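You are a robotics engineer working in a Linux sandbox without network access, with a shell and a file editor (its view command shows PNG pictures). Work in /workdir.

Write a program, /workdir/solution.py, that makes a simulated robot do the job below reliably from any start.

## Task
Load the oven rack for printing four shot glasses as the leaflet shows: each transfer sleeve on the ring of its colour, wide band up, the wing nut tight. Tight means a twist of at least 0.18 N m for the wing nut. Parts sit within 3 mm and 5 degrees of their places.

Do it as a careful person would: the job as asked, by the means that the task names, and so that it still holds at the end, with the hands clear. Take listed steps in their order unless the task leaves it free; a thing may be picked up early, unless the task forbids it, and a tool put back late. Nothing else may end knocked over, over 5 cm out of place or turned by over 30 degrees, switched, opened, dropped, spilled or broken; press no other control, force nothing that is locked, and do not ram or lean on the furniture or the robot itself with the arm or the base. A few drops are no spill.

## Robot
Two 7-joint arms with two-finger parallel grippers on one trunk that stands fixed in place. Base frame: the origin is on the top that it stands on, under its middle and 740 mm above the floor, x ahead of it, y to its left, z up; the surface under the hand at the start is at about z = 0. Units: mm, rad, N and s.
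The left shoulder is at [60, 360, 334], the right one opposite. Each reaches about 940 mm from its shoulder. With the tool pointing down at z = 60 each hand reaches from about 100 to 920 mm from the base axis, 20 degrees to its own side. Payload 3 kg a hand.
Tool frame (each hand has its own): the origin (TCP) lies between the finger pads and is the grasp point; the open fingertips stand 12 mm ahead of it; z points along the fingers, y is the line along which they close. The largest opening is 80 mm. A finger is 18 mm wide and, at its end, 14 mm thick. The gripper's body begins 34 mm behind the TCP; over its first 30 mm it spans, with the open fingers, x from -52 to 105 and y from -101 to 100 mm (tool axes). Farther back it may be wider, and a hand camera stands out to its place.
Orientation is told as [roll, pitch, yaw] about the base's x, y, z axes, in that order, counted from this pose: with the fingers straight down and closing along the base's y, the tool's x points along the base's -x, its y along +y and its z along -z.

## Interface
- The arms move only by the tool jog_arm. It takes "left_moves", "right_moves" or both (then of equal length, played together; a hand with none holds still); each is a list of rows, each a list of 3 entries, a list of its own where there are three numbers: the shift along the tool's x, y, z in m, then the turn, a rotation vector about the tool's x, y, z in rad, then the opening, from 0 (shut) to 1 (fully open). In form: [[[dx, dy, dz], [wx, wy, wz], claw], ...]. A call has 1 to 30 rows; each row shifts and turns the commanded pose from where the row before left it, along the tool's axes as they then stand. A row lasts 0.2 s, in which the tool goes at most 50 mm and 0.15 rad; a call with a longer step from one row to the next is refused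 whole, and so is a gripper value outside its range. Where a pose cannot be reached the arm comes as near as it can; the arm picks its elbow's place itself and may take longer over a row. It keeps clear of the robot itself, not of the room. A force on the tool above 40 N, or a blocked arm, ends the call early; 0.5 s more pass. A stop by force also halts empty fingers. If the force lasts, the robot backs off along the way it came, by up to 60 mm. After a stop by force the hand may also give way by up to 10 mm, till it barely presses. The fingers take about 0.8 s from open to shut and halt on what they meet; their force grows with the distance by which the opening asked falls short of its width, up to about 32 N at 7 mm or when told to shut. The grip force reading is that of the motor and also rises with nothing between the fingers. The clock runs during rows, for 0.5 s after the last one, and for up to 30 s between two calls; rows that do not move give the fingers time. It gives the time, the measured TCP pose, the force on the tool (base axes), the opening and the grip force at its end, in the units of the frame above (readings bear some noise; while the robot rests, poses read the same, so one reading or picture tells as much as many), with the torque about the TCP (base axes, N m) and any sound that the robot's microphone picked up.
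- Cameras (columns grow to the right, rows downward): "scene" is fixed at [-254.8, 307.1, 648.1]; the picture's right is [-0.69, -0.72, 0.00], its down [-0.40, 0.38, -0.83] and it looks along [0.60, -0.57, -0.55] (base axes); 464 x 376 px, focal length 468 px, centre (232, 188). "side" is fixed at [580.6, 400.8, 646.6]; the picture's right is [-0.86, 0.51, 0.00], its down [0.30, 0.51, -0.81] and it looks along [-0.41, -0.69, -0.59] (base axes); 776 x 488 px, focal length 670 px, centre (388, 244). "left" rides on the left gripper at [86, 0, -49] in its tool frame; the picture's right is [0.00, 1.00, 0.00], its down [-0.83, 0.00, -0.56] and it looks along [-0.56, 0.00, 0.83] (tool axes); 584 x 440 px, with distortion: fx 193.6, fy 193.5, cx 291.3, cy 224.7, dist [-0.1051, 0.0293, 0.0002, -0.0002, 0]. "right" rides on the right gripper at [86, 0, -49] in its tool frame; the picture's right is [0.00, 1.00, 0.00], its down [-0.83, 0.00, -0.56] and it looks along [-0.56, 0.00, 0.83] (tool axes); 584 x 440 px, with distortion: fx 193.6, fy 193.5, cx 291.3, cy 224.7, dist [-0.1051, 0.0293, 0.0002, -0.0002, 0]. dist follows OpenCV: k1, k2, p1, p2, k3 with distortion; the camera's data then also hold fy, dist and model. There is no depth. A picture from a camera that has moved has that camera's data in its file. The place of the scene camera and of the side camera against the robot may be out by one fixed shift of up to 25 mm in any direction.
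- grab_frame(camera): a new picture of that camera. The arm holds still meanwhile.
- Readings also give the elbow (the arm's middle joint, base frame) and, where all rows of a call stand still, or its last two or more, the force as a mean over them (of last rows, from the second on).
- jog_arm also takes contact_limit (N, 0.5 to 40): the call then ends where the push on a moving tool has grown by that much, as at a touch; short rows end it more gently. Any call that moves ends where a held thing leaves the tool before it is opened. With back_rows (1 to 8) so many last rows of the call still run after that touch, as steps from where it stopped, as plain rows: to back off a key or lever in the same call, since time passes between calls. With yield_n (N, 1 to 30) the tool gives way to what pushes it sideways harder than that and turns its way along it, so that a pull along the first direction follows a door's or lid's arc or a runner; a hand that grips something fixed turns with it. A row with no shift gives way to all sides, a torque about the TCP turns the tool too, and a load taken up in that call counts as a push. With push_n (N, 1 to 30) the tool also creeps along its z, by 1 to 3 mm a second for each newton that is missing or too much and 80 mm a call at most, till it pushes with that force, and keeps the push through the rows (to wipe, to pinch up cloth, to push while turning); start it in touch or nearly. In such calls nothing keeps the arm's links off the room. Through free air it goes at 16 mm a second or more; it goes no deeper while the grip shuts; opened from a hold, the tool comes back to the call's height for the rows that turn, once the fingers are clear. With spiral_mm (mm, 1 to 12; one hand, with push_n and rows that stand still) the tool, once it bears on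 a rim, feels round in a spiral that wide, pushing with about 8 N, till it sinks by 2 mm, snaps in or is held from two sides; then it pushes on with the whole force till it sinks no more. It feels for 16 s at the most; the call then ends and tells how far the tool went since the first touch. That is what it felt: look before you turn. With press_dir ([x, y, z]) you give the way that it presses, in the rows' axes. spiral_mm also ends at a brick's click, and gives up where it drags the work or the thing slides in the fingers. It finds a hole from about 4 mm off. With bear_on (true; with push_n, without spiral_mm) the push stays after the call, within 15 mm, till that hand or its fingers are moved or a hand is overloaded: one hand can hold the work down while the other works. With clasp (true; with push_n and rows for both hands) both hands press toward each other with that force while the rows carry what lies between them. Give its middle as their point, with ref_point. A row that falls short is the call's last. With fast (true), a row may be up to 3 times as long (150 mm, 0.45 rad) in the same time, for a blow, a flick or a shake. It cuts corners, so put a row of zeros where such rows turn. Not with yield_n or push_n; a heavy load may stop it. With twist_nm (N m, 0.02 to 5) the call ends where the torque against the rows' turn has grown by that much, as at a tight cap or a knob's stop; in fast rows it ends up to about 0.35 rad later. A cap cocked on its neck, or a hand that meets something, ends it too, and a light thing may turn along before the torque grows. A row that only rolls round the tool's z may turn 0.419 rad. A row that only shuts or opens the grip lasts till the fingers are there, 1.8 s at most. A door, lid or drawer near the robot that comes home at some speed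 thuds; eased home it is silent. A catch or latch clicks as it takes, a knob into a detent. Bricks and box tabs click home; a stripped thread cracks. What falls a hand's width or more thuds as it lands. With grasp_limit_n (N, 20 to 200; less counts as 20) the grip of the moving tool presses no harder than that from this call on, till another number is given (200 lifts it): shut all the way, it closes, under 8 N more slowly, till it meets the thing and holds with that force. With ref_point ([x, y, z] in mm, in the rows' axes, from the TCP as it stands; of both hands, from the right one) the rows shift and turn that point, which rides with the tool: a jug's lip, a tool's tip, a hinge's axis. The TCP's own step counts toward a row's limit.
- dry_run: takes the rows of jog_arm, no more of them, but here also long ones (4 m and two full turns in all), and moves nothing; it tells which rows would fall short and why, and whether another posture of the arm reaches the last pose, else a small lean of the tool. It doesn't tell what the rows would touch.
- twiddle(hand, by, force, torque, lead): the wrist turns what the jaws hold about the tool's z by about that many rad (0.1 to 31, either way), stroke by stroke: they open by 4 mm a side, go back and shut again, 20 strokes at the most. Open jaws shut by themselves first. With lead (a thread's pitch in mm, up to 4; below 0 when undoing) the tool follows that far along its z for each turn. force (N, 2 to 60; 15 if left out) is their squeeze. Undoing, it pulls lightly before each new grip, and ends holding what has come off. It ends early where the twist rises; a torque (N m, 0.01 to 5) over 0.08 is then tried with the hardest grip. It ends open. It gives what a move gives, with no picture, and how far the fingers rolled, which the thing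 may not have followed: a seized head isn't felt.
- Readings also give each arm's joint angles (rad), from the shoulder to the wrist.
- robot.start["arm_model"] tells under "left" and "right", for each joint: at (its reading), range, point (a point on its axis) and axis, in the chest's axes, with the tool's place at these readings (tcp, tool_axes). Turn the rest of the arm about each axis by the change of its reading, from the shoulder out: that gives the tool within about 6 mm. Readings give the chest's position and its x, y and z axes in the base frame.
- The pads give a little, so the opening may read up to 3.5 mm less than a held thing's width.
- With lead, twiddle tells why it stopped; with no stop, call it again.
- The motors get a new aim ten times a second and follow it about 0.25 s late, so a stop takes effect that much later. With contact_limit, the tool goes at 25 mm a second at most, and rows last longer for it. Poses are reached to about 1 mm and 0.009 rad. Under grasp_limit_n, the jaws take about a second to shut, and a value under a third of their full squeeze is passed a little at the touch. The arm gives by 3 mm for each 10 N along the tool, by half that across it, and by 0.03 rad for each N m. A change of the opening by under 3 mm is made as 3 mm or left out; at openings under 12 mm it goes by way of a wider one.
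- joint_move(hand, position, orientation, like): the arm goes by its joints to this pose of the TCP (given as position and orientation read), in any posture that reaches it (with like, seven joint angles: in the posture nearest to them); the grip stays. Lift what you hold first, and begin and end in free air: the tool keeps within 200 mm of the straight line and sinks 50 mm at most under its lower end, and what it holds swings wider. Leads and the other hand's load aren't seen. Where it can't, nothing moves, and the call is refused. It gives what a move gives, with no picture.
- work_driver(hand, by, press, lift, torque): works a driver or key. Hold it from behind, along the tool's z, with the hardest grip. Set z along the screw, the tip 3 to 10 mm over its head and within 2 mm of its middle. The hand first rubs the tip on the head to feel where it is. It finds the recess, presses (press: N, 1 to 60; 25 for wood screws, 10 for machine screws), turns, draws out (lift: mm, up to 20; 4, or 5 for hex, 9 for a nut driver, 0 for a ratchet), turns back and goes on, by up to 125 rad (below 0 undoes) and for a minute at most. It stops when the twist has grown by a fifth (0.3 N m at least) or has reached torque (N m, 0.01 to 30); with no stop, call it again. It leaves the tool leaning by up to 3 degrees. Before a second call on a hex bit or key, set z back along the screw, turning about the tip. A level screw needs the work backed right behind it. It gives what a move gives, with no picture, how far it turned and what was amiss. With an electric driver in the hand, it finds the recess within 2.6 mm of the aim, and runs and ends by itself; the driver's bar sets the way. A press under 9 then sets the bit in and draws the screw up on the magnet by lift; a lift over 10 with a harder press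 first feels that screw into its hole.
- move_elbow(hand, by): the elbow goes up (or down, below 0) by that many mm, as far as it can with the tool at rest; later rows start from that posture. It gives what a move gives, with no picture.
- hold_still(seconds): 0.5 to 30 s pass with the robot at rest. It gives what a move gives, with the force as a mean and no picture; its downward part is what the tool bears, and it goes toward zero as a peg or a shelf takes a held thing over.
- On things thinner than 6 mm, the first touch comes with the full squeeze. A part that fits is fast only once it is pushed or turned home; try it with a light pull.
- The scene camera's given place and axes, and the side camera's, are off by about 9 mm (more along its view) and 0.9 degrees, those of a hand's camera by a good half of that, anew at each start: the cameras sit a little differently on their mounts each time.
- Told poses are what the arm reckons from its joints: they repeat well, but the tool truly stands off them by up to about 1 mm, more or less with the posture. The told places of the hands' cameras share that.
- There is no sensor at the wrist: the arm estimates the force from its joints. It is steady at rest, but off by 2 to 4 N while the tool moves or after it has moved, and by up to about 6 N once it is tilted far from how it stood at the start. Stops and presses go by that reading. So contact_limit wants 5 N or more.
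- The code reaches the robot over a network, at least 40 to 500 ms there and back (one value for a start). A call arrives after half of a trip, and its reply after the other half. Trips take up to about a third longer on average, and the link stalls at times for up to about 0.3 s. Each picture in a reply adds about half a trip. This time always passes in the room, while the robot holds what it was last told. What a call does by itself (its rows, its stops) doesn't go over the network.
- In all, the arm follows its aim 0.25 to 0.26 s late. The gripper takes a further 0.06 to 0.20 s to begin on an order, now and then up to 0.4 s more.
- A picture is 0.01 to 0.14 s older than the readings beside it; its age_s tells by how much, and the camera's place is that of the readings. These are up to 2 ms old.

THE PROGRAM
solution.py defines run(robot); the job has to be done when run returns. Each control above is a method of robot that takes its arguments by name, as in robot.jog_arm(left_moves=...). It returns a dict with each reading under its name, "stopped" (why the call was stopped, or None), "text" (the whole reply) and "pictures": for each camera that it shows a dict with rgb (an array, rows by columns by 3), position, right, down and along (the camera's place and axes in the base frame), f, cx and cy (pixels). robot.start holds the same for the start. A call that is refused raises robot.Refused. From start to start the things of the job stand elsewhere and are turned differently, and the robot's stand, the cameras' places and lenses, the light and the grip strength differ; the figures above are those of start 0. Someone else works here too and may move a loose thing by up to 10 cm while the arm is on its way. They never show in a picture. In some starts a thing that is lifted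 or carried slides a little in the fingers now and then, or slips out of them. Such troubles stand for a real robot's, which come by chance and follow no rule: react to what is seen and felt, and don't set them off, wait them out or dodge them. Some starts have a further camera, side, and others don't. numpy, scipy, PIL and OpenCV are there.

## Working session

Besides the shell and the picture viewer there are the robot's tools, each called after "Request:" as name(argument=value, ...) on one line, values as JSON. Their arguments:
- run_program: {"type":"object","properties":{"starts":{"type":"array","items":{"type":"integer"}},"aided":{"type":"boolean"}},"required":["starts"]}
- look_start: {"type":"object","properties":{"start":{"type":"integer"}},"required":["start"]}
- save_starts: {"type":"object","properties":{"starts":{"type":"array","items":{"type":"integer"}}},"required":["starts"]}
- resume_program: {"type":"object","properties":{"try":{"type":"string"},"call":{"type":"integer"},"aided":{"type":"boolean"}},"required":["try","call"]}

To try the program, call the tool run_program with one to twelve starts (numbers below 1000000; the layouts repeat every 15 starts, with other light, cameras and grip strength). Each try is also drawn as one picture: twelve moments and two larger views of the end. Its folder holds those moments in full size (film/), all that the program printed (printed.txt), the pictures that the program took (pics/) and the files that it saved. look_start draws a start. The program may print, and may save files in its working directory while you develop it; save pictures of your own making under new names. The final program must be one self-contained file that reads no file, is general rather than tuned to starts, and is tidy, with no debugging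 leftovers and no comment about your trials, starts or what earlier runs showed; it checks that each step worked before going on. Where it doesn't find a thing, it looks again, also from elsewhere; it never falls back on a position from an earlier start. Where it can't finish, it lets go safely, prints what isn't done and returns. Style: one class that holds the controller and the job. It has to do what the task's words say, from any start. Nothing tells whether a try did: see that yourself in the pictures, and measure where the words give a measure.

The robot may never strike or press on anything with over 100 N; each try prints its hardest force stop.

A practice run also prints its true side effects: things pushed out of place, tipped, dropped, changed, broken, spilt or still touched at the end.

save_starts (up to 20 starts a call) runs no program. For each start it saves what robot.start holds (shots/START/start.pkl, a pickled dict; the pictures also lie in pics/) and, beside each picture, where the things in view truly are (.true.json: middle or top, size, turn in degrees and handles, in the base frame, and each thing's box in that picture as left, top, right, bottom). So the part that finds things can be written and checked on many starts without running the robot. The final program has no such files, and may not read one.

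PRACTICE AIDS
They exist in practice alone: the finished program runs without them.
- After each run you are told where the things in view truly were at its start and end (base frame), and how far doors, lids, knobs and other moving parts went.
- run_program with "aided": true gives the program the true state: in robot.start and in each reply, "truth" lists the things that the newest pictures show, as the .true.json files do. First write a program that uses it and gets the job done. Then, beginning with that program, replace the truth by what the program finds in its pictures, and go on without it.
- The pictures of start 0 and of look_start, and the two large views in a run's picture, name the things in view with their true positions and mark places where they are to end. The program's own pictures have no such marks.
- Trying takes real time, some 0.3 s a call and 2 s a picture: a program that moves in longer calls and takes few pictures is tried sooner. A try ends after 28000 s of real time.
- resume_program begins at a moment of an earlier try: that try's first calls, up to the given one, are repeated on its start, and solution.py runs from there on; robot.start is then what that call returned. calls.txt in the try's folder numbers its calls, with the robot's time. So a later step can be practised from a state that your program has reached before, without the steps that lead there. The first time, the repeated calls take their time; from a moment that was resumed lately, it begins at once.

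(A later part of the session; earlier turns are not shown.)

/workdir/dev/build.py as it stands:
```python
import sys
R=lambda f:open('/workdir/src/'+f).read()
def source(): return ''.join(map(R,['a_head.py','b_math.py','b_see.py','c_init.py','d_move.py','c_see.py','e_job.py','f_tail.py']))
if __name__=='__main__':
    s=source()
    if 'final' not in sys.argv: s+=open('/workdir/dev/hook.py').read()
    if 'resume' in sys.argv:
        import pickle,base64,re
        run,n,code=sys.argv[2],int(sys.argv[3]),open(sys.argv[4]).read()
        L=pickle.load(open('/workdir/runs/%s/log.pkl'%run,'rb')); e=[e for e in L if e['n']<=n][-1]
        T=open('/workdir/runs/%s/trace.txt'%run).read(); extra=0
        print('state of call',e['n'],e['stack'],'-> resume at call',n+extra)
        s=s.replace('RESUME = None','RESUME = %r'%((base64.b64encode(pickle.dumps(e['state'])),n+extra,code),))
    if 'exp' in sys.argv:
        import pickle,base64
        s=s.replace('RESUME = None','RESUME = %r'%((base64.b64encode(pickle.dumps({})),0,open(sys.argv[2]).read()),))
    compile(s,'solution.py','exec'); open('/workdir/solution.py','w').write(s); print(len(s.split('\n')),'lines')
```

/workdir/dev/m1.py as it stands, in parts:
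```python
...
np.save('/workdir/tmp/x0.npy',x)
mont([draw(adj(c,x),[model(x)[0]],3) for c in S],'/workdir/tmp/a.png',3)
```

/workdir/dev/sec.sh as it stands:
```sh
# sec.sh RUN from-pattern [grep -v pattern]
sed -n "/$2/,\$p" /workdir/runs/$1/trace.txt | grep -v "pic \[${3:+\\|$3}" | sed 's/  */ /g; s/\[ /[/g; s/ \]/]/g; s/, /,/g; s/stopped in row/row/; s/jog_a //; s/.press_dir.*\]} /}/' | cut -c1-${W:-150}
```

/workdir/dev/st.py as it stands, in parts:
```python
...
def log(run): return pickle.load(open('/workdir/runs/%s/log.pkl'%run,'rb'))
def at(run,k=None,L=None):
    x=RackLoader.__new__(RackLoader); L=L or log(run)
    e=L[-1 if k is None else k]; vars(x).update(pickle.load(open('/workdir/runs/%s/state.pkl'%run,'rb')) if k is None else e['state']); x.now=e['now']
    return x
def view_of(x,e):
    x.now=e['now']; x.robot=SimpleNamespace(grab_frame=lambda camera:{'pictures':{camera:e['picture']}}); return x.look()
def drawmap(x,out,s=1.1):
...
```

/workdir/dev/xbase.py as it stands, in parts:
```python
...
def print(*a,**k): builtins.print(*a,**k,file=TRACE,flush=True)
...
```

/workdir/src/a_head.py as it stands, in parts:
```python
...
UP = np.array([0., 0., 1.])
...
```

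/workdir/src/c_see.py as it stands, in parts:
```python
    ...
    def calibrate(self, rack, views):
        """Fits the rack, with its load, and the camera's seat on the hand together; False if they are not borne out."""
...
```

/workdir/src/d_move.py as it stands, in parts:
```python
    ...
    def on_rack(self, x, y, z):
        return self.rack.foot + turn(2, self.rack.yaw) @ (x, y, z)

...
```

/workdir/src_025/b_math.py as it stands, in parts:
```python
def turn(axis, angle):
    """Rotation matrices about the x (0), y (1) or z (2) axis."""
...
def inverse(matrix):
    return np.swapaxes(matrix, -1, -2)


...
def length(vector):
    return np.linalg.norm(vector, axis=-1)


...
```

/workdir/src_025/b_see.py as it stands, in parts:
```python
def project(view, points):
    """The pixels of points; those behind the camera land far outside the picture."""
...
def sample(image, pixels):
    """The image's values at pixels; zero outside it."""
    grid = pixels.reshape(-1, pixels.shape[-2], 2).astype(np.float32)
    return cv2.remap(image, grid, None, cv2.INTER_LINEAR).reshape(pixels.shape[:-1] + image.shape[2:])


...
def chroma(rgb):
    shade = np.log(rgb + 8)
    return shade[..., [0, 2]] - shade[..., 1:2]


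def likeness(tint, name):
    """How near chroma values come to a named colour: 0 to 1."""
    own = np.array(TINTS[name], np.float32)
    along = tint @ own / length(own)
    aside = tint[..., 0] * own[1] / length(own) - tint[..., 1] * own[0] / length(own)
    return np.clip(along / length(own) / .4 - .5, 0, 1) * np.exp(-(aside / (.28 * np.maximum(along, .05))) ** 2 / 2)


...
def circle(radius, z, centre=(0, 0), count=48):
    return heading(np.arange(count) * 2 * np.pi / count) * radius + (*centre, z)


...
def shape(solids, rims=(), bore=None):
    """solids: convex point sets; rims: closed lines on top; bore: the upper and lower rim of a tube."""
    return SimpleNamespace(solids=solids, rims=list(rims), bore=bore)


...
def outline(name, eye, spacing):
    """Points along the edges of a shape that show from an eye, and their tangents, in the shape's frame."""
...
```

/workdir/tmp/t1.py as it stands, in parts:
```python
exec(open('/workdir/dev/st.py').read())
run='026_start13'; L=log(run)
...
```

```bash
cd /workdir; grep -n -B6 -A8 "#65 " runs/026_start13/trace.txt | sed 's/  */ /g' | cut -c1-200; grep -B6 -A14 "#173 " runs/027_start17/trace.txt | sed 's/  */ /g' | cut -c1-170;  grep -B4 -A2 "#500 " runs/021_start6/trace.txt | sed 's/  */ /g' | cut -c1-200
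```

```text
115- < refit <glass [ 439.47 -469.2 0. ] y0 q0.68> [view] [6 4 2.50 1.50] = <glass [ 439.78 -469.72 0. ] y0 q0.52>
116- < sight <glass [ 439.78 -469.72 0. ] y0 q0.68> = True
117- #61 jog_a r t99 [438.4, -466.2, 95.3] [-1, 42, 97] F [-0.3, -1.9, 1.3] Tz -0.28 w 54.3 0.1 
118- #62 jog_a r t101 [439.7, -466.8, 74.1] [1, 42, 97] F [0.8, -1.2, 1.3] Tz -0.06 w 54.3 0.0 {'contact_limit': 7} 
119- #63 jog_a r t102 [439.7, -466.8, 74.0] [0, 42, 97] F [1.0, -1.3, 1.4] Tz -0.07 w 37.6 23.4 
120- #64 jog_a r t104 [439.7, -466.5, 98.3] [0, 42, 98] F [0.4, -0.2, -2.4] Tz -0.44 w 37.6 23.1 
121: #65 jog_a r t105 [433.8, -433.5, 164.6] [0, 42, 97] F [1.9, -1.2, -1.0] Tz -0.33 w 0.0 16.7 STOP stopped in row 5 (right hand): the held thing left the tool; the commanded pose is now the measure
122- < fetch = False (7s)
123- #66 jog_a r t107 [434.1, -433.4, 164.8] [0, 42, 97] F [2.0, -1.0, -0.5] Tz -0.36 w 53.9 0.1 
124- < transfer = False (7s)
125- < load_next glass [orange green blue] = False (8s)
126- > survey glass
127- #67 joint r t109 [411.2, -430.2, 393.5] [0, 5, 0] F [0.5, -1.6, -1.4] Tz -0.11 w 53.9 0.1 q [-0.8, -0.7, 0.5, 2.4, 0.3, 1.4, -0.4] 
128- #68 pic [19]
129- TRUTH white shot glass [436.0, -449.0, 40.0] yaw -88.0 tilt 0 [0.0, 80.0]
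 < sight <sleeve:green [ 427.12 -486.17 0. ] y-0 q0.70> = True
 #168 jog_a r t228 [428.4, -483.9, 91.7] [0, 34, 60] F [1.4, 1.7, -1.2] Tz -0.03 w 56.5 0.0 
 #169 jog_a r t229 [428.5, -483.8, 70.3] [0, 34, 60] F [0.7, 1.7, 0.1] Tz 0.11 w 56.5 0.0 {'contact_limit': 7} 
 #170 jog_a r t231 [428.5, -483.7, 70.4] [0, 34, 60] F [0.8, 1.6, 0.4] Tz 0.11 w 41.2 6.0 
 #171 jog_a r t232 [428.0, -483.8, 95.2] [0, 34, 60] F [1.1, 3.5, -0.5] Tz -0.11 w 40.5 3.2 
 #172 jog_a r t234 [450.5, -449.3, 174.9] [0, 34, 60] F [1.3, 2.1, -1.0] Tz -0.17 w 40.5 3.8 
 #173 pic [51]
 TRUTH mountain transfer sleeve [450.0, -452.0, 124.0] yaw -64.0 tilt 1 [87.0, 161.0]
 < measure_held view = [0.71 [ -0.44 0.77 -17.51 -0.55 0.13 -0. ]]
 < fetch = True (8s)
 > deliver <sleeve:green [ 427.12 -486.17 0. ] y-0 q0.70> <sleeve:green [ 427.12 -486.17 0. ] y-0 q0.70> {yaw=1.05 ease=1.34 hover=[ 448.23 -451.45 105. ]} -0.00
 #174 joint r t236 [449.9, -448.6, 174.9] [0, 34, 60] F [1.4, 2.2, -1.1] Tz -0.13 w 40.5 3.5 q [-1.6, -0.7, 1.6, 2.6, 0.2, 0.9, -1.3] 
 #175 pic [52]
 < measure_held view = [0.72 [ 0.29 0.05 -0.03 0.02 0.01 -0. ]]
 #176 jog_a r t238 [429.3, -484.9, 113.3] [1, 34, 60] F [0.6, 4.0, 0.1] Tz 0.12 w 40.5 3.6 
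 #177 jog_a r t240 [428.9, -484.0, 86.6] [1, 34, 60] F [0.2, 1.3, -0.3] Tz -0.15 w 40.5 4.1 {'contact_limit': 6} STOP stopped in row 2 (right hand): the force on the tool
 < stand [ 427.12 -486.17 0. ] -0.00 = True
 #178 jog_a r t241 [429.2, -484.4, 87.3] [1, 34, 60] F [0.2, 1.4, -0.8] Tz -0.12 w 55.4 0.1 
 #179 jog_a r t242 [428.9, -483.4, 112.0] [1, 34, 61] F [0.5, 1.9, -1.3] Tz 0.0 w 55.4 0.1 
 #180 jog_a r t244 [451.0, -449.6, 192.0] [1, 34, 61] F [1.4, 1.6, -1.0] Tz -0.18 w 55.4 0.0 
 #181 pic [53]
 < sight <nut [ 443.86 -345.15 -0. ] y167 q0.60> = True
 #497 jog_a r t579 [441.9, -343.6, 37.6] [0, 26, 153] F [0.3, 0.1, 1.0] Tz 0.1 w 33.8 0.0 
 #498 jog_a r t581 [442.6, -344.9, 15.3] [0, 26, 152] F [0.9, 0.0, 1.1] Tz 0.12 w 33.8 0.1 {'contact_limit': 7} 
 #499 jog_a r t582 [442.6, -344.8, 15.3] [0, 26, 152] F [1.0, 0.0, 1.1] Tz 0.12 w 16.0 40.5 
 #500 jog_a r t584 [441.9, -344.2, 40.8] [0, 26, 152] F [1.7, -0.2, -0.1] Tz -0.18 w 0.0 31.0 STOP stopped in row 4 (right hand): the held thing left the tool; the commanded pose is now the measured o
 #501 jog_a r t586 [440.5, -344.9, 169.9] [0, 26, 152] F [2.6, -0.7, -0.8] Tz -0.16 w 0.0 30.9 
 < fetch = False (10s)
```

```bash
cd /workdir; cat > tmp/t2.py <<'EOF'
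exec(open('/workdir/dev/st.py').read())
run='027_start16'; L=log(run)
ks=[k for k,e in enumerate(L) if 72<=e['n']<=105 and 'survey' in e['stack']]
x=at(run,ks[-1]+1,L); tiles=[]
for k in ks:
    v=view_of(x,L[k]); p=project(v,np.array([[470,-369,19.]]))[0]; d=length(v.eye-[470,-369,19.])
    r=int(75*193/d)+4
    im=cv2.getRectSubPix(L[k]['picture']['rgb'],(2*r,2*r),tuple(map(float,p)))
    im=cv2.resize(im,(240,240),interpolation=cv2.INTER_CUBIC); cv2.putText(im,'%d d%d'%(k,d),(2,12),0,.4,(255,0,0)); tiles.append(im)
while len(tiles)%4: tiles.append(tiles[0]*0)
cv2.imwrite('tmp/a.png',np.vstack([np.hstack(tiles[i:i+4]) for i in range(0,len(tiles),4)])[...,::-1])
print([t for t in L[ks[0]]['truth'] if t['tilt']>45])
EOF
python tmp/t2.py
```

```text
[{'name': 'white shot glass', 'centre': [470.0, -369.0, 19.0], 'size': [38.0, 38.0, 80.0], 'yaw': -83.0, 'tilt': 90, 'foot_top_z': [-6.0, 44.0]}]
```

View /workdir/tmp/a.png

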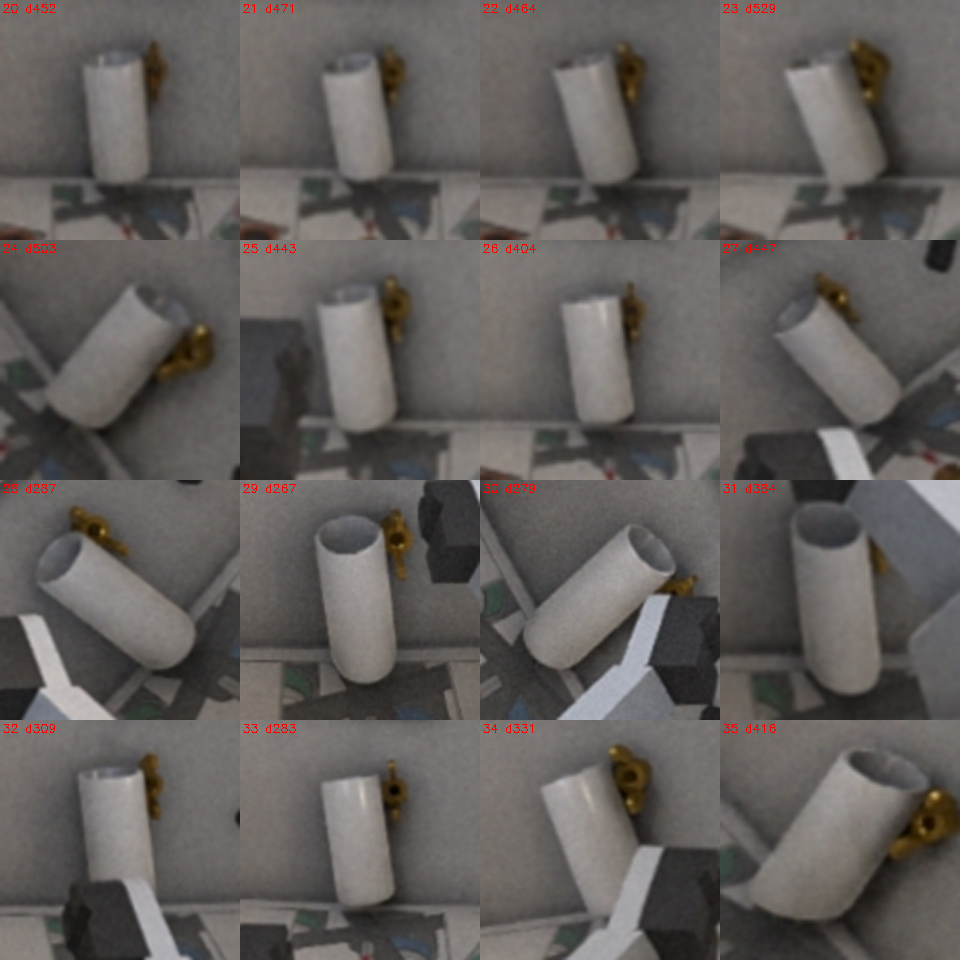

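```bash
cd /workdir; tail -32 runs/027_start15/trace.txt | grep -v "pic \[\|joint r" | sed 's/  */ /g' | cut -c1-200; cat > tmp/t3.py <<'EOF'
exec(open('/workdir/dev/st.py').read())
run='027_start15'; L=log(run); x=at(run,None,L); drawmap(x,'tmp/m.png',.7)
ks=[k for k,e in enumerate(L) if 'survey' in e['stack']][-12:]
a=cv2.imread('tmp/m.png'); ims=[L[k]['picture']['rgb'][...,::-1] for k in (ks[6],)]
ims.append(cv2.imread('runs/027_start15/film/'+sorted(__import__('os').listdir('runs/027_start15/film'))[-1]))
ims=[cv2.resize(i,(int(i.shape[1]*a.shape[0]/i.shape[0]),a.shape[0])) for i in ims]
cv2.imwrite('tmp/a.png',np.hstack([a]+ims[:1]))
EOF
python tmp/t3.py
```

```text
 #248 jog_a r t392 [215.0, -310.9, 165.6] [-1, 50, -36] F [-0.2, -1.1, 0.2] Tz 0.18 w 41.1 7.8 
 TRUTH flower transfer sleeve [212.0, -309.0, 133.0] yaw -17.0 tilt 0 [96.0, 170.0]
 < measure_held view = [0.73 [-0.05 -0.66 0.11 -0.08 -0.03 -0. ]]
 < refit <rack [ 253.29 -265.11 0.52] y2 q0.82> [view] [6 4 2.50 1.50] = <rack [ 253.47 -265.25 0.67] y2 q0.78>
 < aim pink = [ 211.75 -309.5 8.67]
 #250 jog_a r t397 [215.9, -311.4, 77.3] [-1, 49, -37] F [-1.8, -1.0, 3.7] Tz 0.2 w 41.4 9.3 {'contact_limit': 6} STOP stopped in row 5 (right hand): the force on the tool changed by as much as was as
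 < insert = True (6s)
 #251 jog_a r t398 [215.1, -311.6, 77.1] [-1, 49, -37] F [-1.9, -0.9, 1.6] Tz 0.09 w 56.4 0.1 
 #252 jog_a r t400 [215.7, -310.7, 166.1] [-1, 49, -36] F [-1.2, -0.5, -0.5] Tz -0.01 w 56.4 0.0 
 #253 jog_a r t402 [247.4, -333.0, 187.1] [-1, 50, -36] F [-1.8, -1.5, -0.5] Tz -0.05 w 56.4 0.1 
 TRUTH flower transfer sleeve [212.0, -310.0, 45.0] yaw -17.0 tilt 0 [8.0, 82.0]
 < refit <sleeve:pink [ 212.37 -310.46 8.4 ] y69 q0.69 @pink> [view] = <sleeve:pink [ 211.95 -310.71 8.4 ] y69 q0.47 @pink>
 < deliver = True (11s)
 < transfer = True (21s)
 < load_next sleeve [pink green] = True (25s)
 < plan_transfer <sleeve:green [ 561.91 -537.79 -0. ] y0 q0.71> <sleeve [ 297.71 -306.97 8.67] y2 @green> = None
 > relay <sleeve:green [ 561.91 -537.79 -0. ] y0 q0.71> <sleeve [ 297.71 -306.97 8.67] y2 @green> 0
 < plan_transfer <sleeve:green [ 561.91 -537.79 -0. ] y0 q0.71> <sleeve [ 475. -310. 0.] y7> = None
 < plan_transfer <sleeve:green [ 561.91 -537.79 -0. ] y0 q0.71> <sleeve [175. -55. 0.] y69> = None
 < plan_transfer <sleeve:green [ 561.91 -537.79 -0. ] y0 q0.71> <sleeve [ 430. -400. 0.] y-6> = None
 < plan_transfer <sleeve:green [ 561.91 -537.79 -0. ] y0 q0.71> <sleeve [ 430. -385. 0.] y-4> = None
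 < plan_transfer <sleeve:green [ 561.91 -537.79 -0. ] y0 q0.71> <sleeve [ 430. -310. 0.] y8> = None
 < plan_transfer <sleeve:green [ 561.91 -537.79 -0. ] y0 q0.71> <sleeve [ 430. -340. 0.] y3> = None
 < relay = None (4s)
> withdraw 
 #255 jog_a r t408 [247.4, -333.1, 187.1] [-1, 50, -36] F [-1.8, -1.4, -0.5] Tz -0.04 w 56.4 0.0 {'contact_limit': 15} 
< withdraw = None (3s)
END real 329 s, robot 414 s, 257 calls, 78 pics
```

View /workdir/tmp/a.png

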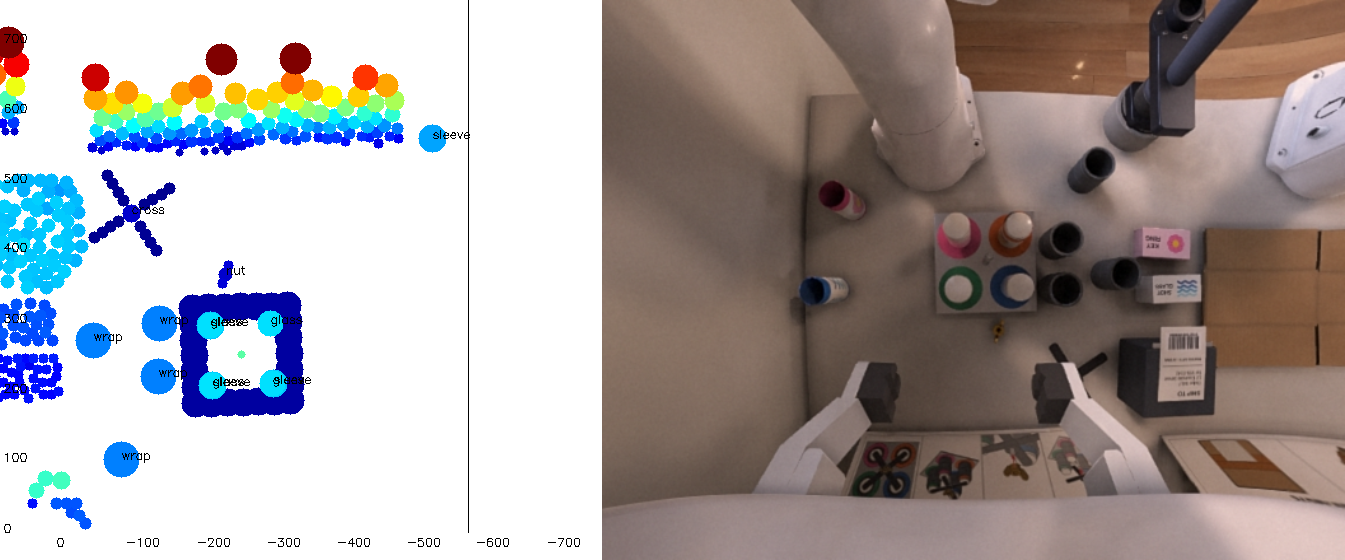

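```bash
cd /workdir; W=175 bash dev/sec.sh 027_start19 "> tighten" "joint\|w 5[56]\.\|refit <nut" | tail -48 | sed 's/F \[[^]]*\] //; s/(left hand): //' | cut -c1-135
```

```text
 #508 l t750 [285.5,-393.5,118.7] [0,0,-180] Tz 0.09 w 16.1 41.8 {'twist_nm': 0.3} 
 #512 l t756 [288.4,-393.6,120.1] [0,0,1] Tz 0.07 w 16.1 41.3 
 #513 l t762 [285.0,-393.3,119.1] [0,0,-180] Tz -0.08 w 16.1 42.2 {'twist_nm': 0.3} 
 #517 l t768 [288.2,-393.4,118.8] [0,0,1] Tz 0.12 w 16.1 42.1 
 #518 l t774 [285.0,-393.3,117.9] [0,0,-180] Tz 0.1 w 16.1 42.2 {'twist_nm': 0.3} 
 #522 l t780 [287.1,-393.4,120.2] [0,0,1] Tz -0.03 w 16.1 42.1 
 #523 l t787 [286.2,-393.2,119.4] [0,0,180] Tz -0.04 w 16.1 41.8 {'twist_nm': 0.3} 
 #527 l t794 [287.9,-393.4,119.6] [0,0,0] Tz 0.02 w 16.1 41.8 
 #528 l t800 [285.3,-393.3,118.9] [0,0,180] Tz 0.02 w 16.1 41.2 {'twist_nm': 0.3} 
 #532 l t807 [287.1,-393.4,119.6] [0,0,0] Tz -0.17 w 15.8 42.5 
 #533 l t812 [286.6,-393.9,119.2] [0,0,-81] Tz 0.07 w 15.8 42.0 {'twist_nm': 0.3} STOP row 12 the torque grew by the amount asked; the 
 #534 l t813 [286.6,-393.9,119.2] [0,0,-86] Tz 0.0 w 15.8 42.1 
 #536 l t816 [286.6,-393.9,119.1] [0,0,-86] Tz 0.02 w 15.8 42.3 
 #537 l t819 [285.9,-393.2,118.8] [0,0,178] Tz -0.01 w 15.8 41.9 {'twist_nm': 0.3} 
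 #541 l t825 [287.4,-393.4,118.7] [0,0,-2] Tz 0.04 w 16.1 41.9 
 #542 l t830 [286.5,-393.5,118.2] [0,0,-114] Tz -0.02 w 16.1 42.2 {'twist_nm': 0.3} STOP row 16 the torque grew by the amount asked; th
 #543 l t831 [286.3,-393.7,118.2] [0,0,-119] Tz 0.4 w 16.1 42.4 
 #545 l t834 [286.3,-393.7,118.1] [0,0,-119] Tz 0.15 w 16.1 42.3 
 #546 l t835 [286.4,-393.5,118.0] [0,0,-132] Tz 0.02 w 16.7 42.0 {'twist_nm': 0.3} STOP row 3 the torque grew by the amount asked; the 
 #547 l t836 [286.6,-393.3,118.0] [0,0,-137] Tz 0.62 w 17.1 42.0 
 < run_down [287.19 -393.95 119.83] 1.91 = True (165s)
 TRUTH wing nut [286.0,-393.0,115.0] yaw 79.0 tilt 0 [104.0,125.0]
 < calibrate <rack [287.19 -393.95 0.33] y-2> [view view view] = True
 < find_rack [view view view] = True
 < sight_nut {ease=1.17 yaw=0.00} 104.00 = <nut [287. -394.16 103.78] y128 q0.32 @rod> (6s)
 #559 l t856 [286.4,-393.0,119.8] [0,0,-52] Tz -0.12 w 16.7 42.4 
 #560 l t858 [286.9,-393.6,119.7] [0,0,-78] Tz 0.14 w 16.7 42.1 {'twist_nm': 0.3} STOP row 5 the torque grew by the amount asked; the c
 #561 l t859 [286.9,-393.7,119.7] [0,0,-84] Tz 0.35 w 16.7 42.0 
 #563 l t861 [286.9,-393.7,119.6] [0,0,-84] Tz 0.17 w 16.7 42.0 
 #564 l t864 [286.5,-393.5,119.7] [0,0,-118] Tz 0.27 w 16.1 42.7 {'twist_nm': 0.3} STOP row 7 the torque grew by the amount asked; the 
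 #565 l t865 [286.4,-393.6,119.7] [0,0,-123] Tz 0.31 w 16.4 42.1 
 #567 l t867 [286.4,-393.6,119.6] [0,0,-124] Tz 0.02 w 16.4 42.2 
 #568 l t868 [286.1,-393.8,119.4] [0,0,-125] Tz 0.01 w 16.4 41.9 {'twist_nm': 0.3} STOP row 2 the torque grew by the amount asked; the 
 #569 l t870 [286.4,-393.4,119.5] [0,0,-131] Tz 0.53 w 16.7 41.8 
 < run_down [287.2 -393.63 119.83] 2.24 = True (18s)
 < calibrate <rack [287.2 -393.63 0.33] y-2> [view view view] = True
 < find_rack [view view view] = True
 < sight_nut {ease=1.17 yaw=0.00} 104.00 = <nut [286.56 -393.31 103.59] y61 q0.33 @rod> (7s)
 #581 l t889 [286.1,-393.8,119.7] [0,0,-119] Tz 0.02 w 15.8 42.3 
 #582 l t890 [286.0,-394.0,119.7] [0,0,-121] Tz 0.18 w 16.1 42.5 {'twist_nm': 0.3} STOP row 2 the torque grew by the amount asked; the 
 #583 l t891 [285.8,-394.0,119.7] [0,0,-126] Tz 0.38 w 16.4 41.4 
 < run_down [287.13 -393.58 119.83] 1.07 = True (5s)
 < calibrate <rack [287.13 -393.58 0.33] y-2> [view view view] = True
 < find_rack [view view view] = True
 < sight_nut {ease=1.17 yaw=0.00} 104.00 = <nut [286.57 -393.78 103.57] y61 q0.33 @rod> (6s)
> withdraw 
< withdraw = None
END real 724 s,robot 909 s,593 calls,153 pics
```

```bash
cd /workdir; W=170 bash dev/sec.sh 027_start20 "> tighten" | tail -14;  echo; W=170 bash dev/sec.sh 027_start22 "> transfer <cross" "joint" | head -42
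```

```text
 < plan_turning <nut [280.31 -386.35 111.51] y-70 q0.55 @rod> = {ease=1.29 yaw=4.71}
 #376 l t496 [301.0,359.8,563.0] [0,26,0] F [-0.4,2.5,2.2] Tz 0.24 w 55.9 0.1 
 #377 joint l t500 [280.1,-386.5,186.2] [0,0,-90] F [-1.5,0.6,1.1] Tz 0.06 w 55.9 0.1 q [0.8,1.1,0.9,1.0,-0.8,1.4,-0.0] 
 #379 l t501 [280.6,-385.9,186.4] [0,0,180] F [0.2,1.7,0.5] Tz 0.05 w 55.9 0.1 
 #381 l t503 [280.5,-386.4,186.9] [0,0,90] F [-1.4,2.8,1.9] Tz 0.01 w 55.9 0.0 
 < calibrate <rack [279.96 -386.31 0.3] y-2 q0.73> [view view view] = False
 < spot_rack [view view view] = <rack [281.5 -383.5 0.] y-2>
 < calibrate <rack [281.5 -383.5 0.] y-2> [view view view] = False
 < find_rack [view view view] = False (6s)
> withdraw 
 #383 l t510 [280.4,-386.4,186.9] [0,0,90] F [-1.4,2.4,2.3] Tz -0.04 w 55.9 0.1 {'contact_limit': 15} 
 #384 joint l t515 [301.4,360.1,563.3] [0,26,0] F [0.4,3.2,0.6] Tz 0.12 w 55.9 0.0 q [-0.0,-0.6,0.0,2.0,0.0,2.2,-0.0] 
< withdraw = None
END real 409 s,robot 515 s,384 calls,114 pics

 > transfer <cross [461.6 -130.38 -0.] y50 q0.87> <cross [272.16 -292.6 88.] y55 @rod> {pitch=0.59 side=0 ease=1.19 worth=1.19 pick={yaw=3.75 ease=1.28 hover=[428.84 -153
 > fetch <cross [461.6 -130.38 -0.] y50 q0.87> {pitch=0.59 side=0 ease=1.19 worth=1.19 pick={yaw=3.75 ease=1.28 hover=[428.84 -153.33 149.]} place={yaw=6.98 ease=1.19 hov
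 #326 r t429 [426.8,-155.2,169.2] [0,34,-145] F [-0.4,-0.2,1.3] Tz -0.06 w 40.3 0.0 
 < refit <cross [461.6 -130.38 -0.] y50 q0.87> [view] [6 4 2.50 1.50] = <cross [461.77 -130.14 -0.] y50 q0.87>
 < sight <cross [461.77 -130.14 -0.] y50 q0.87> = True
 #328 r t432 [459.2,-132.2,44.3] [0,34,-145] F [0.0,0.4,1.6] Tz 0.14 w 40.3 0.1 
 TRUTH label feeder [438.0,35.0,38.0] yaw -90.0 tilt 0 [0.0,75.0]
 < refit <cross [461.77 -130.14 -0.] y50 q0.87> [view] [6 4 2.50 1.50] = <cross [461.24 -130.4 -0.] y50 q0.85>
 < sight <cross [461.24 -130.4 -0.] y50 q0.87> = True
 #330 r t433 [459.0,-131.9,42.5] [0,34,-145] F [0.7,-0.1,1.6] Tz 0.13 w 40.3 0.1 
 #331 r t435 [459.3,-132.4,20.3] [0,34,-145] F [0.5,-0.5,1.5] Tz 0.06 w 40.3 0.1 {'contact_limit': 7} 
 #332 r t436 [459.3,-132.8,19.9] [0,34,-145] F [0.3,-1.2,1.7] Tz 0.08 w 25.6 36.1 
 #333 r t437 [459.1,-131.8,45.5] [0,34,-145] F [0.8,-0.7,-1.4] Tz 0.07 w 25.6 36.0 
 #334 r t440 [426.5,-155.0,169.8] [0,34,-145] F [0.0,2.1,-2.7] Tz -0.09 w 25.6 36.1 
 TRUTH hold-down cross [429.0,-153.0,158.0] yaw -85.0 tilt 0 [149.0,166.0]
 < measure_held view = [0.73 [0.59 0.47 -0.68 -0.82 0.6 -0.08]]
 < fetch = True (9s)
 > deliver <cross [461.24 -130.4 -0.] y50 q0.87> <cross [272.16 -292.6 88.] y55 @rod> {yaw=6.98 ease=1.19 hover=[302.85 -266.95 148.]} 4.10
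 > insert rod 4.10
 TRUTH hold-down cross [302.0,-267.0,156.0] yaw 100.0 tilt 0 [148.0,165.0]
 < measure_held view = [0.74 [0.56 -1.04 0.02 -0.54 0.52 -0.2]]
 < refit <rack [272.16 -292.6 0.] y10 q0.83> [view] [6 4 2.50 1.50] = <rack [272.23 -292.76 0.12] y10 q0.80>
 < aim rod = [272.23 -292.76 88.12]
 #341 r t449 [274.0,-291.6,145.8] [1,33,41] F [0.8,0.8,-3.2] Tz 0.2 w 25.6 36.3 
 TRUTH hold-down cross [272.0,-293.0,134.0] yaw 100.0 tilt 2 [124.0,144.0]
 < measure_held view = [0.70 [-0.11 -0.23 0.15 0.28 -0.21 0.23]]
 < refit <rack [272.23 -292.76 0.12] y10 q0.80> [view] [6 4 2.50 1.50] = <rack [272.47 -292.66 0.08] y10 q0.74>
 < aim rod = [272.47 -292.66 88.08]
 #343 r t451 [273.6,-290.9,145.5] [2,33,41] F [0.7,0.4,-2.8] Tz 0.11 w 25.6 36.1 
 < measure_held view = [0.70 [-0.45 0.12 -0.13 0.05 0.04 0.03]]
 < refit <rack [272.47 -292.66 0.08] y10 q0.74> [view] [6 4 2.50 1.50] = <rack [272.38 -292.7 0.] y10 q0.73>
 < aim rod = [272.38 -292.7 88.]
 #345 r t452 [273.2,-291.3,140.5] [1,33,41] F [-0.6,-0.7,-2.0] Tz 0.21 w 25.6 35.9 
 #346 r t467 [270.8,-290.9,107.0] [0,33,38] F [1.2,-1.1,0.0] Tz 0.09 w 24.5 36.0 {'push_n': 8,'spiral_mm': 3,}STOP row 3 (right hand): it sank and bears again,or is held 
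 < insert = True (21s)
 #347 r t468 [270.8,-290.9,106.9] [0,33,38] F [1.0,-1.3,-0.7] Tz 0.09 w 39.6 0.0 
 #348 r t469 [271.1,-291.1,146.8] [1,33,41] F [-2.4,0.1,-2.1] Tz 0.24 w 39.6 0.1 
 #349 r t471 [305.0,-265.0,169.0] [1,33,41] F [-1.8,-0.7,-2.1] Tz 0.19 w 39.6 0.1 
 TRUTH white shot glass [305.0,-242.0,48.0] yaw -11.0 tilt 0 [8.0,88.0]
 TRUTH silicone wrap [306.0,-243.0,40.0] yaw -79.0 tilt 0 [8.0,72.0]
 TRUTH silicone wrap [320.0,-328.0,40.0] yaw -37.0 tilt 0 [8.0,72.0]
 TRUTH silicone wrap [220.0,-257.0,40.0] yaw -148.0 tilt 0 [8.0,72.0]
```

```bash
cd /workdir; for r in runs/026* runs/027*; do grep -h -B1 "spiral_mm" $r/trace.txt | grep -v "^--" | sed 's/  */ /g; s/\[ /[/g; s/ \]/]/g; s/, /,/g; s/jog_a //; s/{.push_n.*\]} //; s/stopped in row . (right hand): //; s/F \[[^]]*\] Tz [^ ]* //' | cut -c1-230 | paste - - | sed "s/^/${r#runs/02} /" | cut -c1-260; done
```

```text
6_start0  #365 r t464 [258.7,-265.5,139.7] [-2,34,-21] w 25.6 31.9 	 #366 r t479 [258.4,-266.1,107.0] [-1,34,-23] w 25.2 32.2 STOP it sank and bears again,or is held from two sides; the commanded pose is now the measured one {'the right tool went since the fir
6_start0  #386 r t500 [256.7,-264.6,135.1] [0,35,19] w 17.1 31.8 	 #387 r t504 [256.7,-264.0,126.7] [0,35,19] w 17.1 32.5 STOP it sank and bears again,or is held from two sides; the commanded pose is now the measured one {'the right tool went since the first t
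6_start1  #88 r t133 [338.8,-359.0,114.7] [0,34,-34] w 37.3 31.2 	 #89 r t143 [339.1,-357.1,82.6] [-1,34,-35] w 37.3 30.7 STOP it sank and bears again,or is held from two sides; the commanded pose is now the measured one {'the right tool went since the first t
6_start1  #326 r t456 [294.4,-398.9,139.7] [-1,33,-27] w 25.4 30.8 	 #327 r t466 [294.5,-400.3,107.9] [-1,34,-27] w 25.4 31.3 STOP it sank and bears again,or is held from two sides; the commanded pose is now the measured one {'the right tool went since the fir
6_start1  #349 r t497 [291.7,-398.2,136.9] [0,16,-154] w 16.2 31.2 	 #350 r t503 [290.8,-398.3,127.2] [1,16,-154] w 16.2 31.7 STOP it sank and bears again,or is held from two sides; the commanded pose is now the measured one {'the right tool went since the fir
6_start3  #364 r t431 [284.0,-385.5,139.2] [-1,32,-38] w 24.6 20.7 	 #365 r t445 [283.1,-385.7,107.0] [0,32,-37] w 24.6 21.0 STOP it sank and bears again,or is held from two sides; the commanded pose is now the measured one {'the right tool went since the firs
6_start3  #420 r t522 [283.7,-385.3,134.4] [0,35,-15] w 17.1 20.3 	 #421 r t527 [284.1,-385.8,126.4] [-1,35,-17] w 16.8 21.2 STOP it sank and bears again,or is held from two sides; the commanded pose is now the measured one {'the right tool went since the firs
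7_start17  #387 r t504 [269.0,-255.8,139.4] [0,33,46] w 25.2 30.1 	 #388 r t512 [269.2,-256.5,107.5] [0,33,46] w 25.2 29.7 STOP it sank and bears again,or is held from two sides; the commanded pose is now the measured one {'the right tool went since the first 
7_start17  #410 r t544 [269.1,-256.0,135.2] [0,35,39] w 16.0 30.2 	 #411 r t549 [269.4,-256.2,126.7] [0,35,38] w 16.0 29.8 STOP it sank and bears again,or is held from two sides; the commanded pose is now the measured one {'the right tool went since the first 
7_start19  #431 r t588 [290.9,-399.3,138.1] [-1,33,-38] w 24.5 42.1 	 #432 r t603 [290.6,-395.8,106.9] [0,32,-39] w 24.5 41.3 STOP it sank and bears again,or is held from two sides; the commanded pose is now the measured one {'the right tool went since the fir
7_start19  #459 r t637 [286.9,-392.7,135.9] [-1,27,-24] w 16.1 41.8 	 #460 r t643 [287.9,-394.2,126.4] [-1,27,-24] w 16.1 41.7 STOP it sank and bears again,or is held from two sides; the commanded pose is now the measured one {'the right tool went since the fi
7_start20  #113 r t139 [327.6,-347.0,113.5] [0,34,-33] w 37.6 21.0 	 #114 r t159 [327.6,-346.9,81.2] [0,35,-33] w 37.6 21.4 {'the right tool went since the first touch': [0.6,0.5,-0.5]}
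7_start20  #347 r t442 [281.4,-386.5,140.7] [-1,31,-40] w 24.6 21.5 	 #348 r t455 [282.5,-389.4,106.4] [0,32,-39] w 24.6 21.3 STOP it sank and bears again,or is held from two sides; the commanded pose is now the measured one {'the right tool went since the fir
7_start20  #369 r t482 [280.9,-388.5,134.6] [0,34,-46] w 16.2 21.0 	 #370 r t488 [281.5,-388.4,126.8] [1,34,-46] w 16.2 21.4 STOP it sank and bears again,or is held from two sides; the commanded pose is now the measured one {'the right tool went since the firs
7_start21  #349 r t428 [280.9,-397.4,139.6] [0,34,-17] w 25.4 35.8 	 #350 r t436 [281.8,-397.1,108.8] [0,35,-18] w 25.4 36.5 STOP it sank and bears again,or is held from two sides; the commanded pose is now the measured one {'the right tool went since the firs
7_start21  #372 r t463 [281.4,-397.6,134.7] [0,36,-11] w 16.7 36.1 	 #373 r t468 [281.6,-397.6,126.9] [0,36,-12] w 16.7 36.0 STOP it sank and bears again,or is held from two sides; the commanded pose is now the measured one {'the right tool went since the firs
7_start22  #345 r t452 [273.2,-291.3,140.5] [1,33,41] w 25.6 35.9 	 #346 r t467 [270.8,-290.9,107.0] [0,33,38] w 24.5 36.0 STOP it sank and bears again,or is held from two sides; the commanded pose is now the measured one {'the right tool went since the first 
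7_start23  #367 r t492 [276.3,-372.2,140.5] [0,32,-37] w 24.7 21.2 	 #368 r t500 [277.2,-373.1,107.6] [0,33,-37] w 24.5 20.8 STOP it sank and bears again,or is held from two sides; the commanded pose is now the measured one {'the right tool went since the firs
7_start23  #388 r t522 [277.2,-372.0,136.0] [0,34,-31] w 16.2 20.6 	 #389 r t527 [276.8,-372.6,126.9] [0,34,-31] w 16.2 21.0 STOP it sank and bears again,or is held from two sides; the commanded pose is now the measured one {'the right tool went since the firs
```

```bash
cd /workdir; cat > tmp/t4.py <<'EOF'
exec(open('/workdir/dev/st.py').read())
rows=[]
for run in ('027_start19','027_start20'):
    L=log(run); ks=[k for k,e in enumerate(L) if 'sight_nut' in e['stack']][-3:]
    x=at(run,None,L); x.hand='left'; print(run,x.mount, x.rack.foot); row=[]
    for k in ks:
        v=view_of(x,L[k]); im=np.ascontiguousarray(L[k]['picture']['rgb']); im=cv2.resize(im,None,fx=2,fy=2,interpolation=cv2.INTER_CUBIC)
        for it in [x.rack]+[p for p in x.parts if p.name in('wrap','cross','nut')]:
            pts,_=outline(it.name,(v.eye-it.foot)@it.axes,.02)
            for p in project(v,it.foot+pts@it.axes.T): cv2.circle(im,tuple(int(a) for a in p*2+.5),1,(0,255,0),-1)
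        row.append(im[180:660,350:820])
    rows.append(np.hstack(row))
cv2.imwrite('tmp/a.png',np.vstack(rows)[...,::-1])
EOF
python tmp/t4.py
```

```text
027_start19 {'right': array([ 4.98, -2.36,  3.06, -0.28, -0.97,  0.94]), 'left': array([-1.62, -8.43,  0.4 , -3.88,  0.87,  0.01])} [ 287.17 -393.65    0.33]
027_start20 {'right': array([-3.16,  3.44, -2.76,  1.09,  1.13, -0.6 ]), 'left': array([0., 0., 0., 0., 0., 0.])} [ 279.96 -386.31    0.3 ]
```

View /workdir/tmp/a.png

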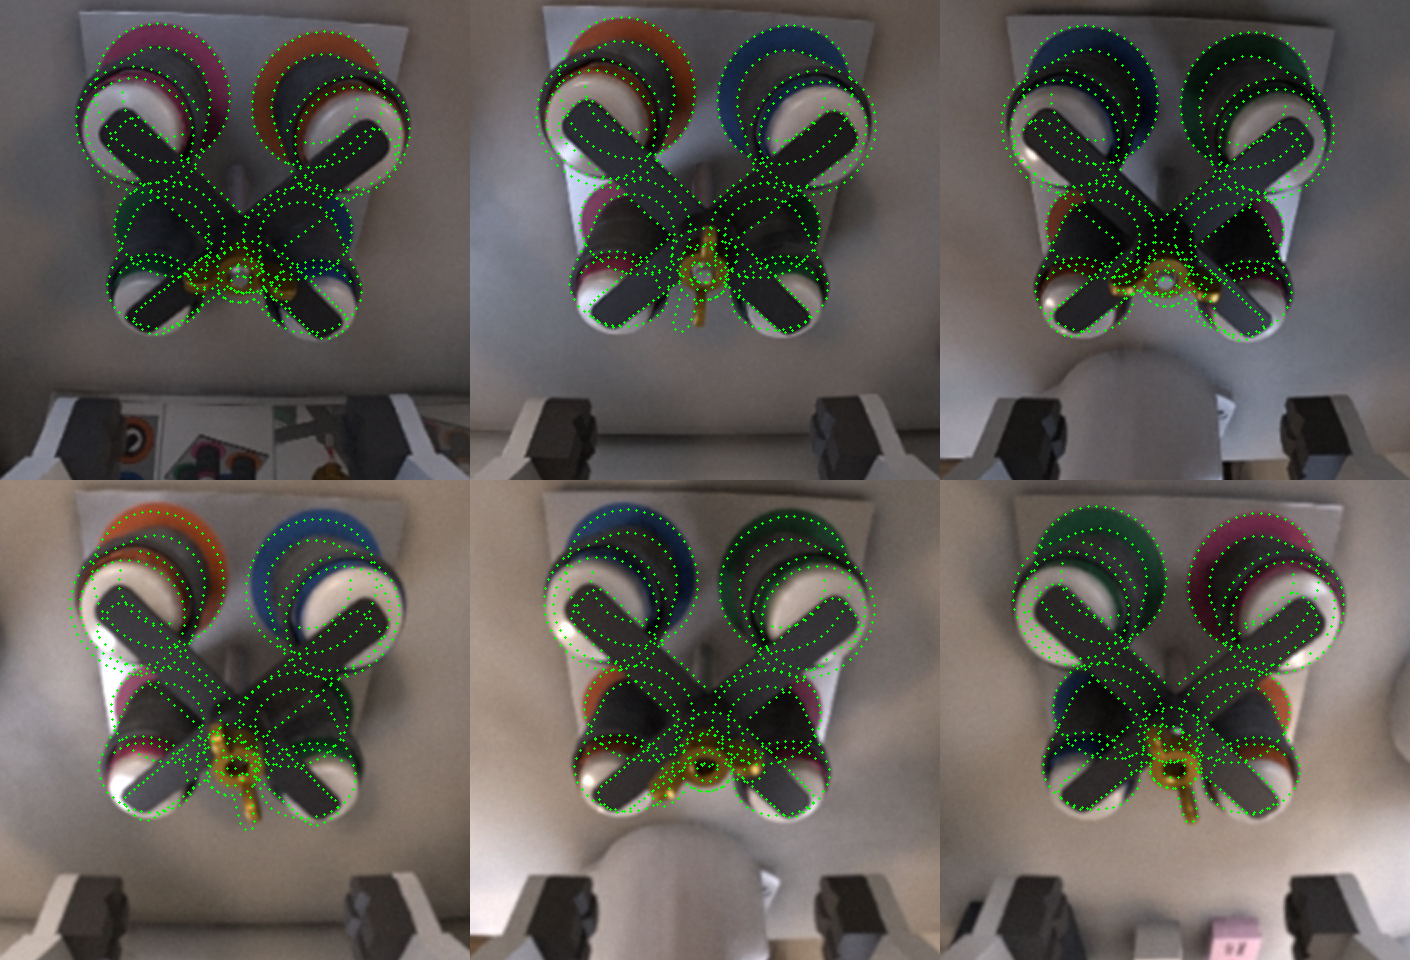

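```bash
cd /workdir; for r in runs/026* runs/027*; do echo -n "${r#runs/02}: "; grep -h "spiral_mm" $r/trace.txt | sed 's/.*first touch.: //' | tr '\n' ' '; echo; done
cat > tmp/t5.py <<'EOF'
exec(open('/workdir/dev/st.py').read())
import glob
BR=np.vstack([circle(6.6,12,count=12)]+[[(s*x,0,z) for s in(-1,1) for x,z in((11,8),(11,15),(14,10),(14,18),(17,12),(17,19),(18.5,16))]])
for run in [r.split('/')[-1] for r in sorted(glob.glob('/workdir/runs/02[67]*'))]:
    L=log(run); ks=[k for k,e in enumerate(L) if 'sight_nut' in e['stack']]
    for j in range(0,len(ks),3):
        if j>3 and j<len(ks)-3: continue
        x=at(run,ks[j],L); views=[view_of(x,L[k]) for k in ks[j:j+3]]
        fits=[]; 
        import builtins
        om=match
        def match(*a):
            r=om(*a); fits.append(r[1]); return r
        r0=x.rack.foot.copy(); ok=x.calibrate(x.rack,views); match=om
        tr={t['name']:t for t in L[ks[j]]['truth']}
        maps=[likeness(chroma(v.rgb)-v.white,'brass').astype(np.float32) for v in views]
        ys=np.radians(np.arange(0,180,3)); zs=np.arange(98,120,.5)
        P=x.on_rack(0,0,0)+zs[:,None,None,None]*UP+(BR@inverse(turn(2,ys)))[None]
        S=np.mean([sample(m,project(v,P)).mean(-1) for m,v in zip(maps,views)],0)
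        S=cv2.GaussianBlur(S,(0,0),1.5); i,k=np.unravel_index(S.argmax(),S.shape); n=tr.get('wing nut')
        print(run,j,ok,np.round(fits,2),'d',(x.rack.foot-r0)[:2],'| z %.1f yaw %.0f s %.2f'%(zs[i],np.degrees(ys[k]),S.max()),'truth',n and (n['foot_top_z'][0],n['yaw']%180))
EOF
python tmp/t5.py
```

```text
6_start0: [0.2, -0.5, -1.0]} [0.0, 0.0, -0.1]} 
6_start1: [0.4, 2.0, 0.2]} [0.0, -1.0, -0.4]} [0.0, 0.1, -0.3]} 
6_start13: 
6_start3: [-0.4, 0.0, -1.1]} [0.1, -0.1, -0.8]} 
7_start15: 
7_start16: 
7_start17: [-0.2, -0.6, -0.2]} [0.0, 0.0, 0.0]} 
7_start19: [-0.8, 3.9, -0.4]} [0.0, 0.0, -0.1]} 
7_start20: [0.6, 0.5, -0.5]} [1.1, -2.6, -2.1]} [0.0, -0.1, -0.1]} 
7_start21: [1.5, 0.7, -0.1]} [0.0, -0.1, 0.0]} 
7_start22: [-2.5, -0.4, -0.9]} 
7_start23: [1.2, -0.6, -0.6]} [-0.1, 0.0, -0.1]} 
026_start0 0 True [0.41 0.49 0.5  0.34 0.24 0.25 0.26 0.28 0.44] d [0.84 0.24] | z 110.5 yaw 21 s 0.96 truth (111.0, 18.0)
026_start1 0 True [0.62] d [-0.24  0.29] | z 111.5 yaw 51 s 0.98 truth (111.0, 49.0)
026_start1 3 True [0.62] d [-0.38  0.39] | z 104.0 yaw 165 s 0.96 truth (104.0, 164.0)
026_start1 9 False [0.3  0.3  0.33 0.31 0.33 0.31 0.35 0.3  0.37] d [0. 0.] | z 103.5 yaw 126 s 0.97 truth (104.0, 126.0)
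026_start3 0 True [0.59] d [ 0.7  -0.16] | z 111.0 yaw 177 s 0.93 truth (111.0, 175.0)
026_start3 3 True [0.58] d [0.19 0.02] | z 104.0 yaw 96 s 0.95 truth (104.0, 96.0)
027_start17 0 True [0.53 0.54 0.52 0.43 0.39 0.39 0.43 0.53 0.54] d [ 0.01 -0.93] | z 108.0 yaw 66 s 0.95 truth (111.0, 60.0)
027_start17 3 True [0.52 0.51 0.53 0.53 0.52 0.52 0.44 0.52 0.54] d [-0.73 -0.02] | z 102.5 yaw 18 s 0.95 truth (104.0, 16.0)
027_start19 0 True [0.5  0.38 0.41 0.47 0.48 0.46 0.47 0.46 0.4 ] d [1.01 0.13] | z 105.0 yaw 135 s 0.97 truth (111.0, 133.0)
027_start19 3 True [0.5  0.5  0.45 0.5  0.46 0.46 0.41 0.5  0.49] d [0.01 0.32] | z 98.0 yaw 78 s 0.94 truth (104.0, 79.0)
027_start19 9 True [0.5  0.5  0.49 0.5  0.47 0.46 0.44 0.5  0.5 ] d [ 0.04 -0.08] | z 98.0 yaw 84 s 0.94 truth (104.0, 84.0)
027_start20 0 False [0.44 0.33 0.32 0.39 0.42 0.45 0.43 0.42 0.33] d [0. 0.] | z 106.0 yaw 111 s 0.89 truth (111.0, 111.0)
027_start21 0 True [0.54 0.54 0.54 0.29 0.27 0.25 0.27 0.54 0.54] d [-0.65 -0.16] | z 111.0 yaw 177 s 0.96 truth (111.0, 178.0)
027_start21 3 True [0.53 0.53 0.53 0.53 0.53 0.53 0.5  0.53 0.52] d [-0.74  0.57] | z 103.5 yaw 129 s 0.94 truth (104.0, 130.0)
027_start23 0 True [0.4  0.27 0.28 0.4  0.57] d [0.18 1.01] | z 108.0 yaw 177 s 0.97 truth (111.0, 172.0)
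027_start23 3 True [0.57] d [-0.28  0.7 ] | z 103.5 yaw 123 s 0.97 truth (104.0, 122.0)
```

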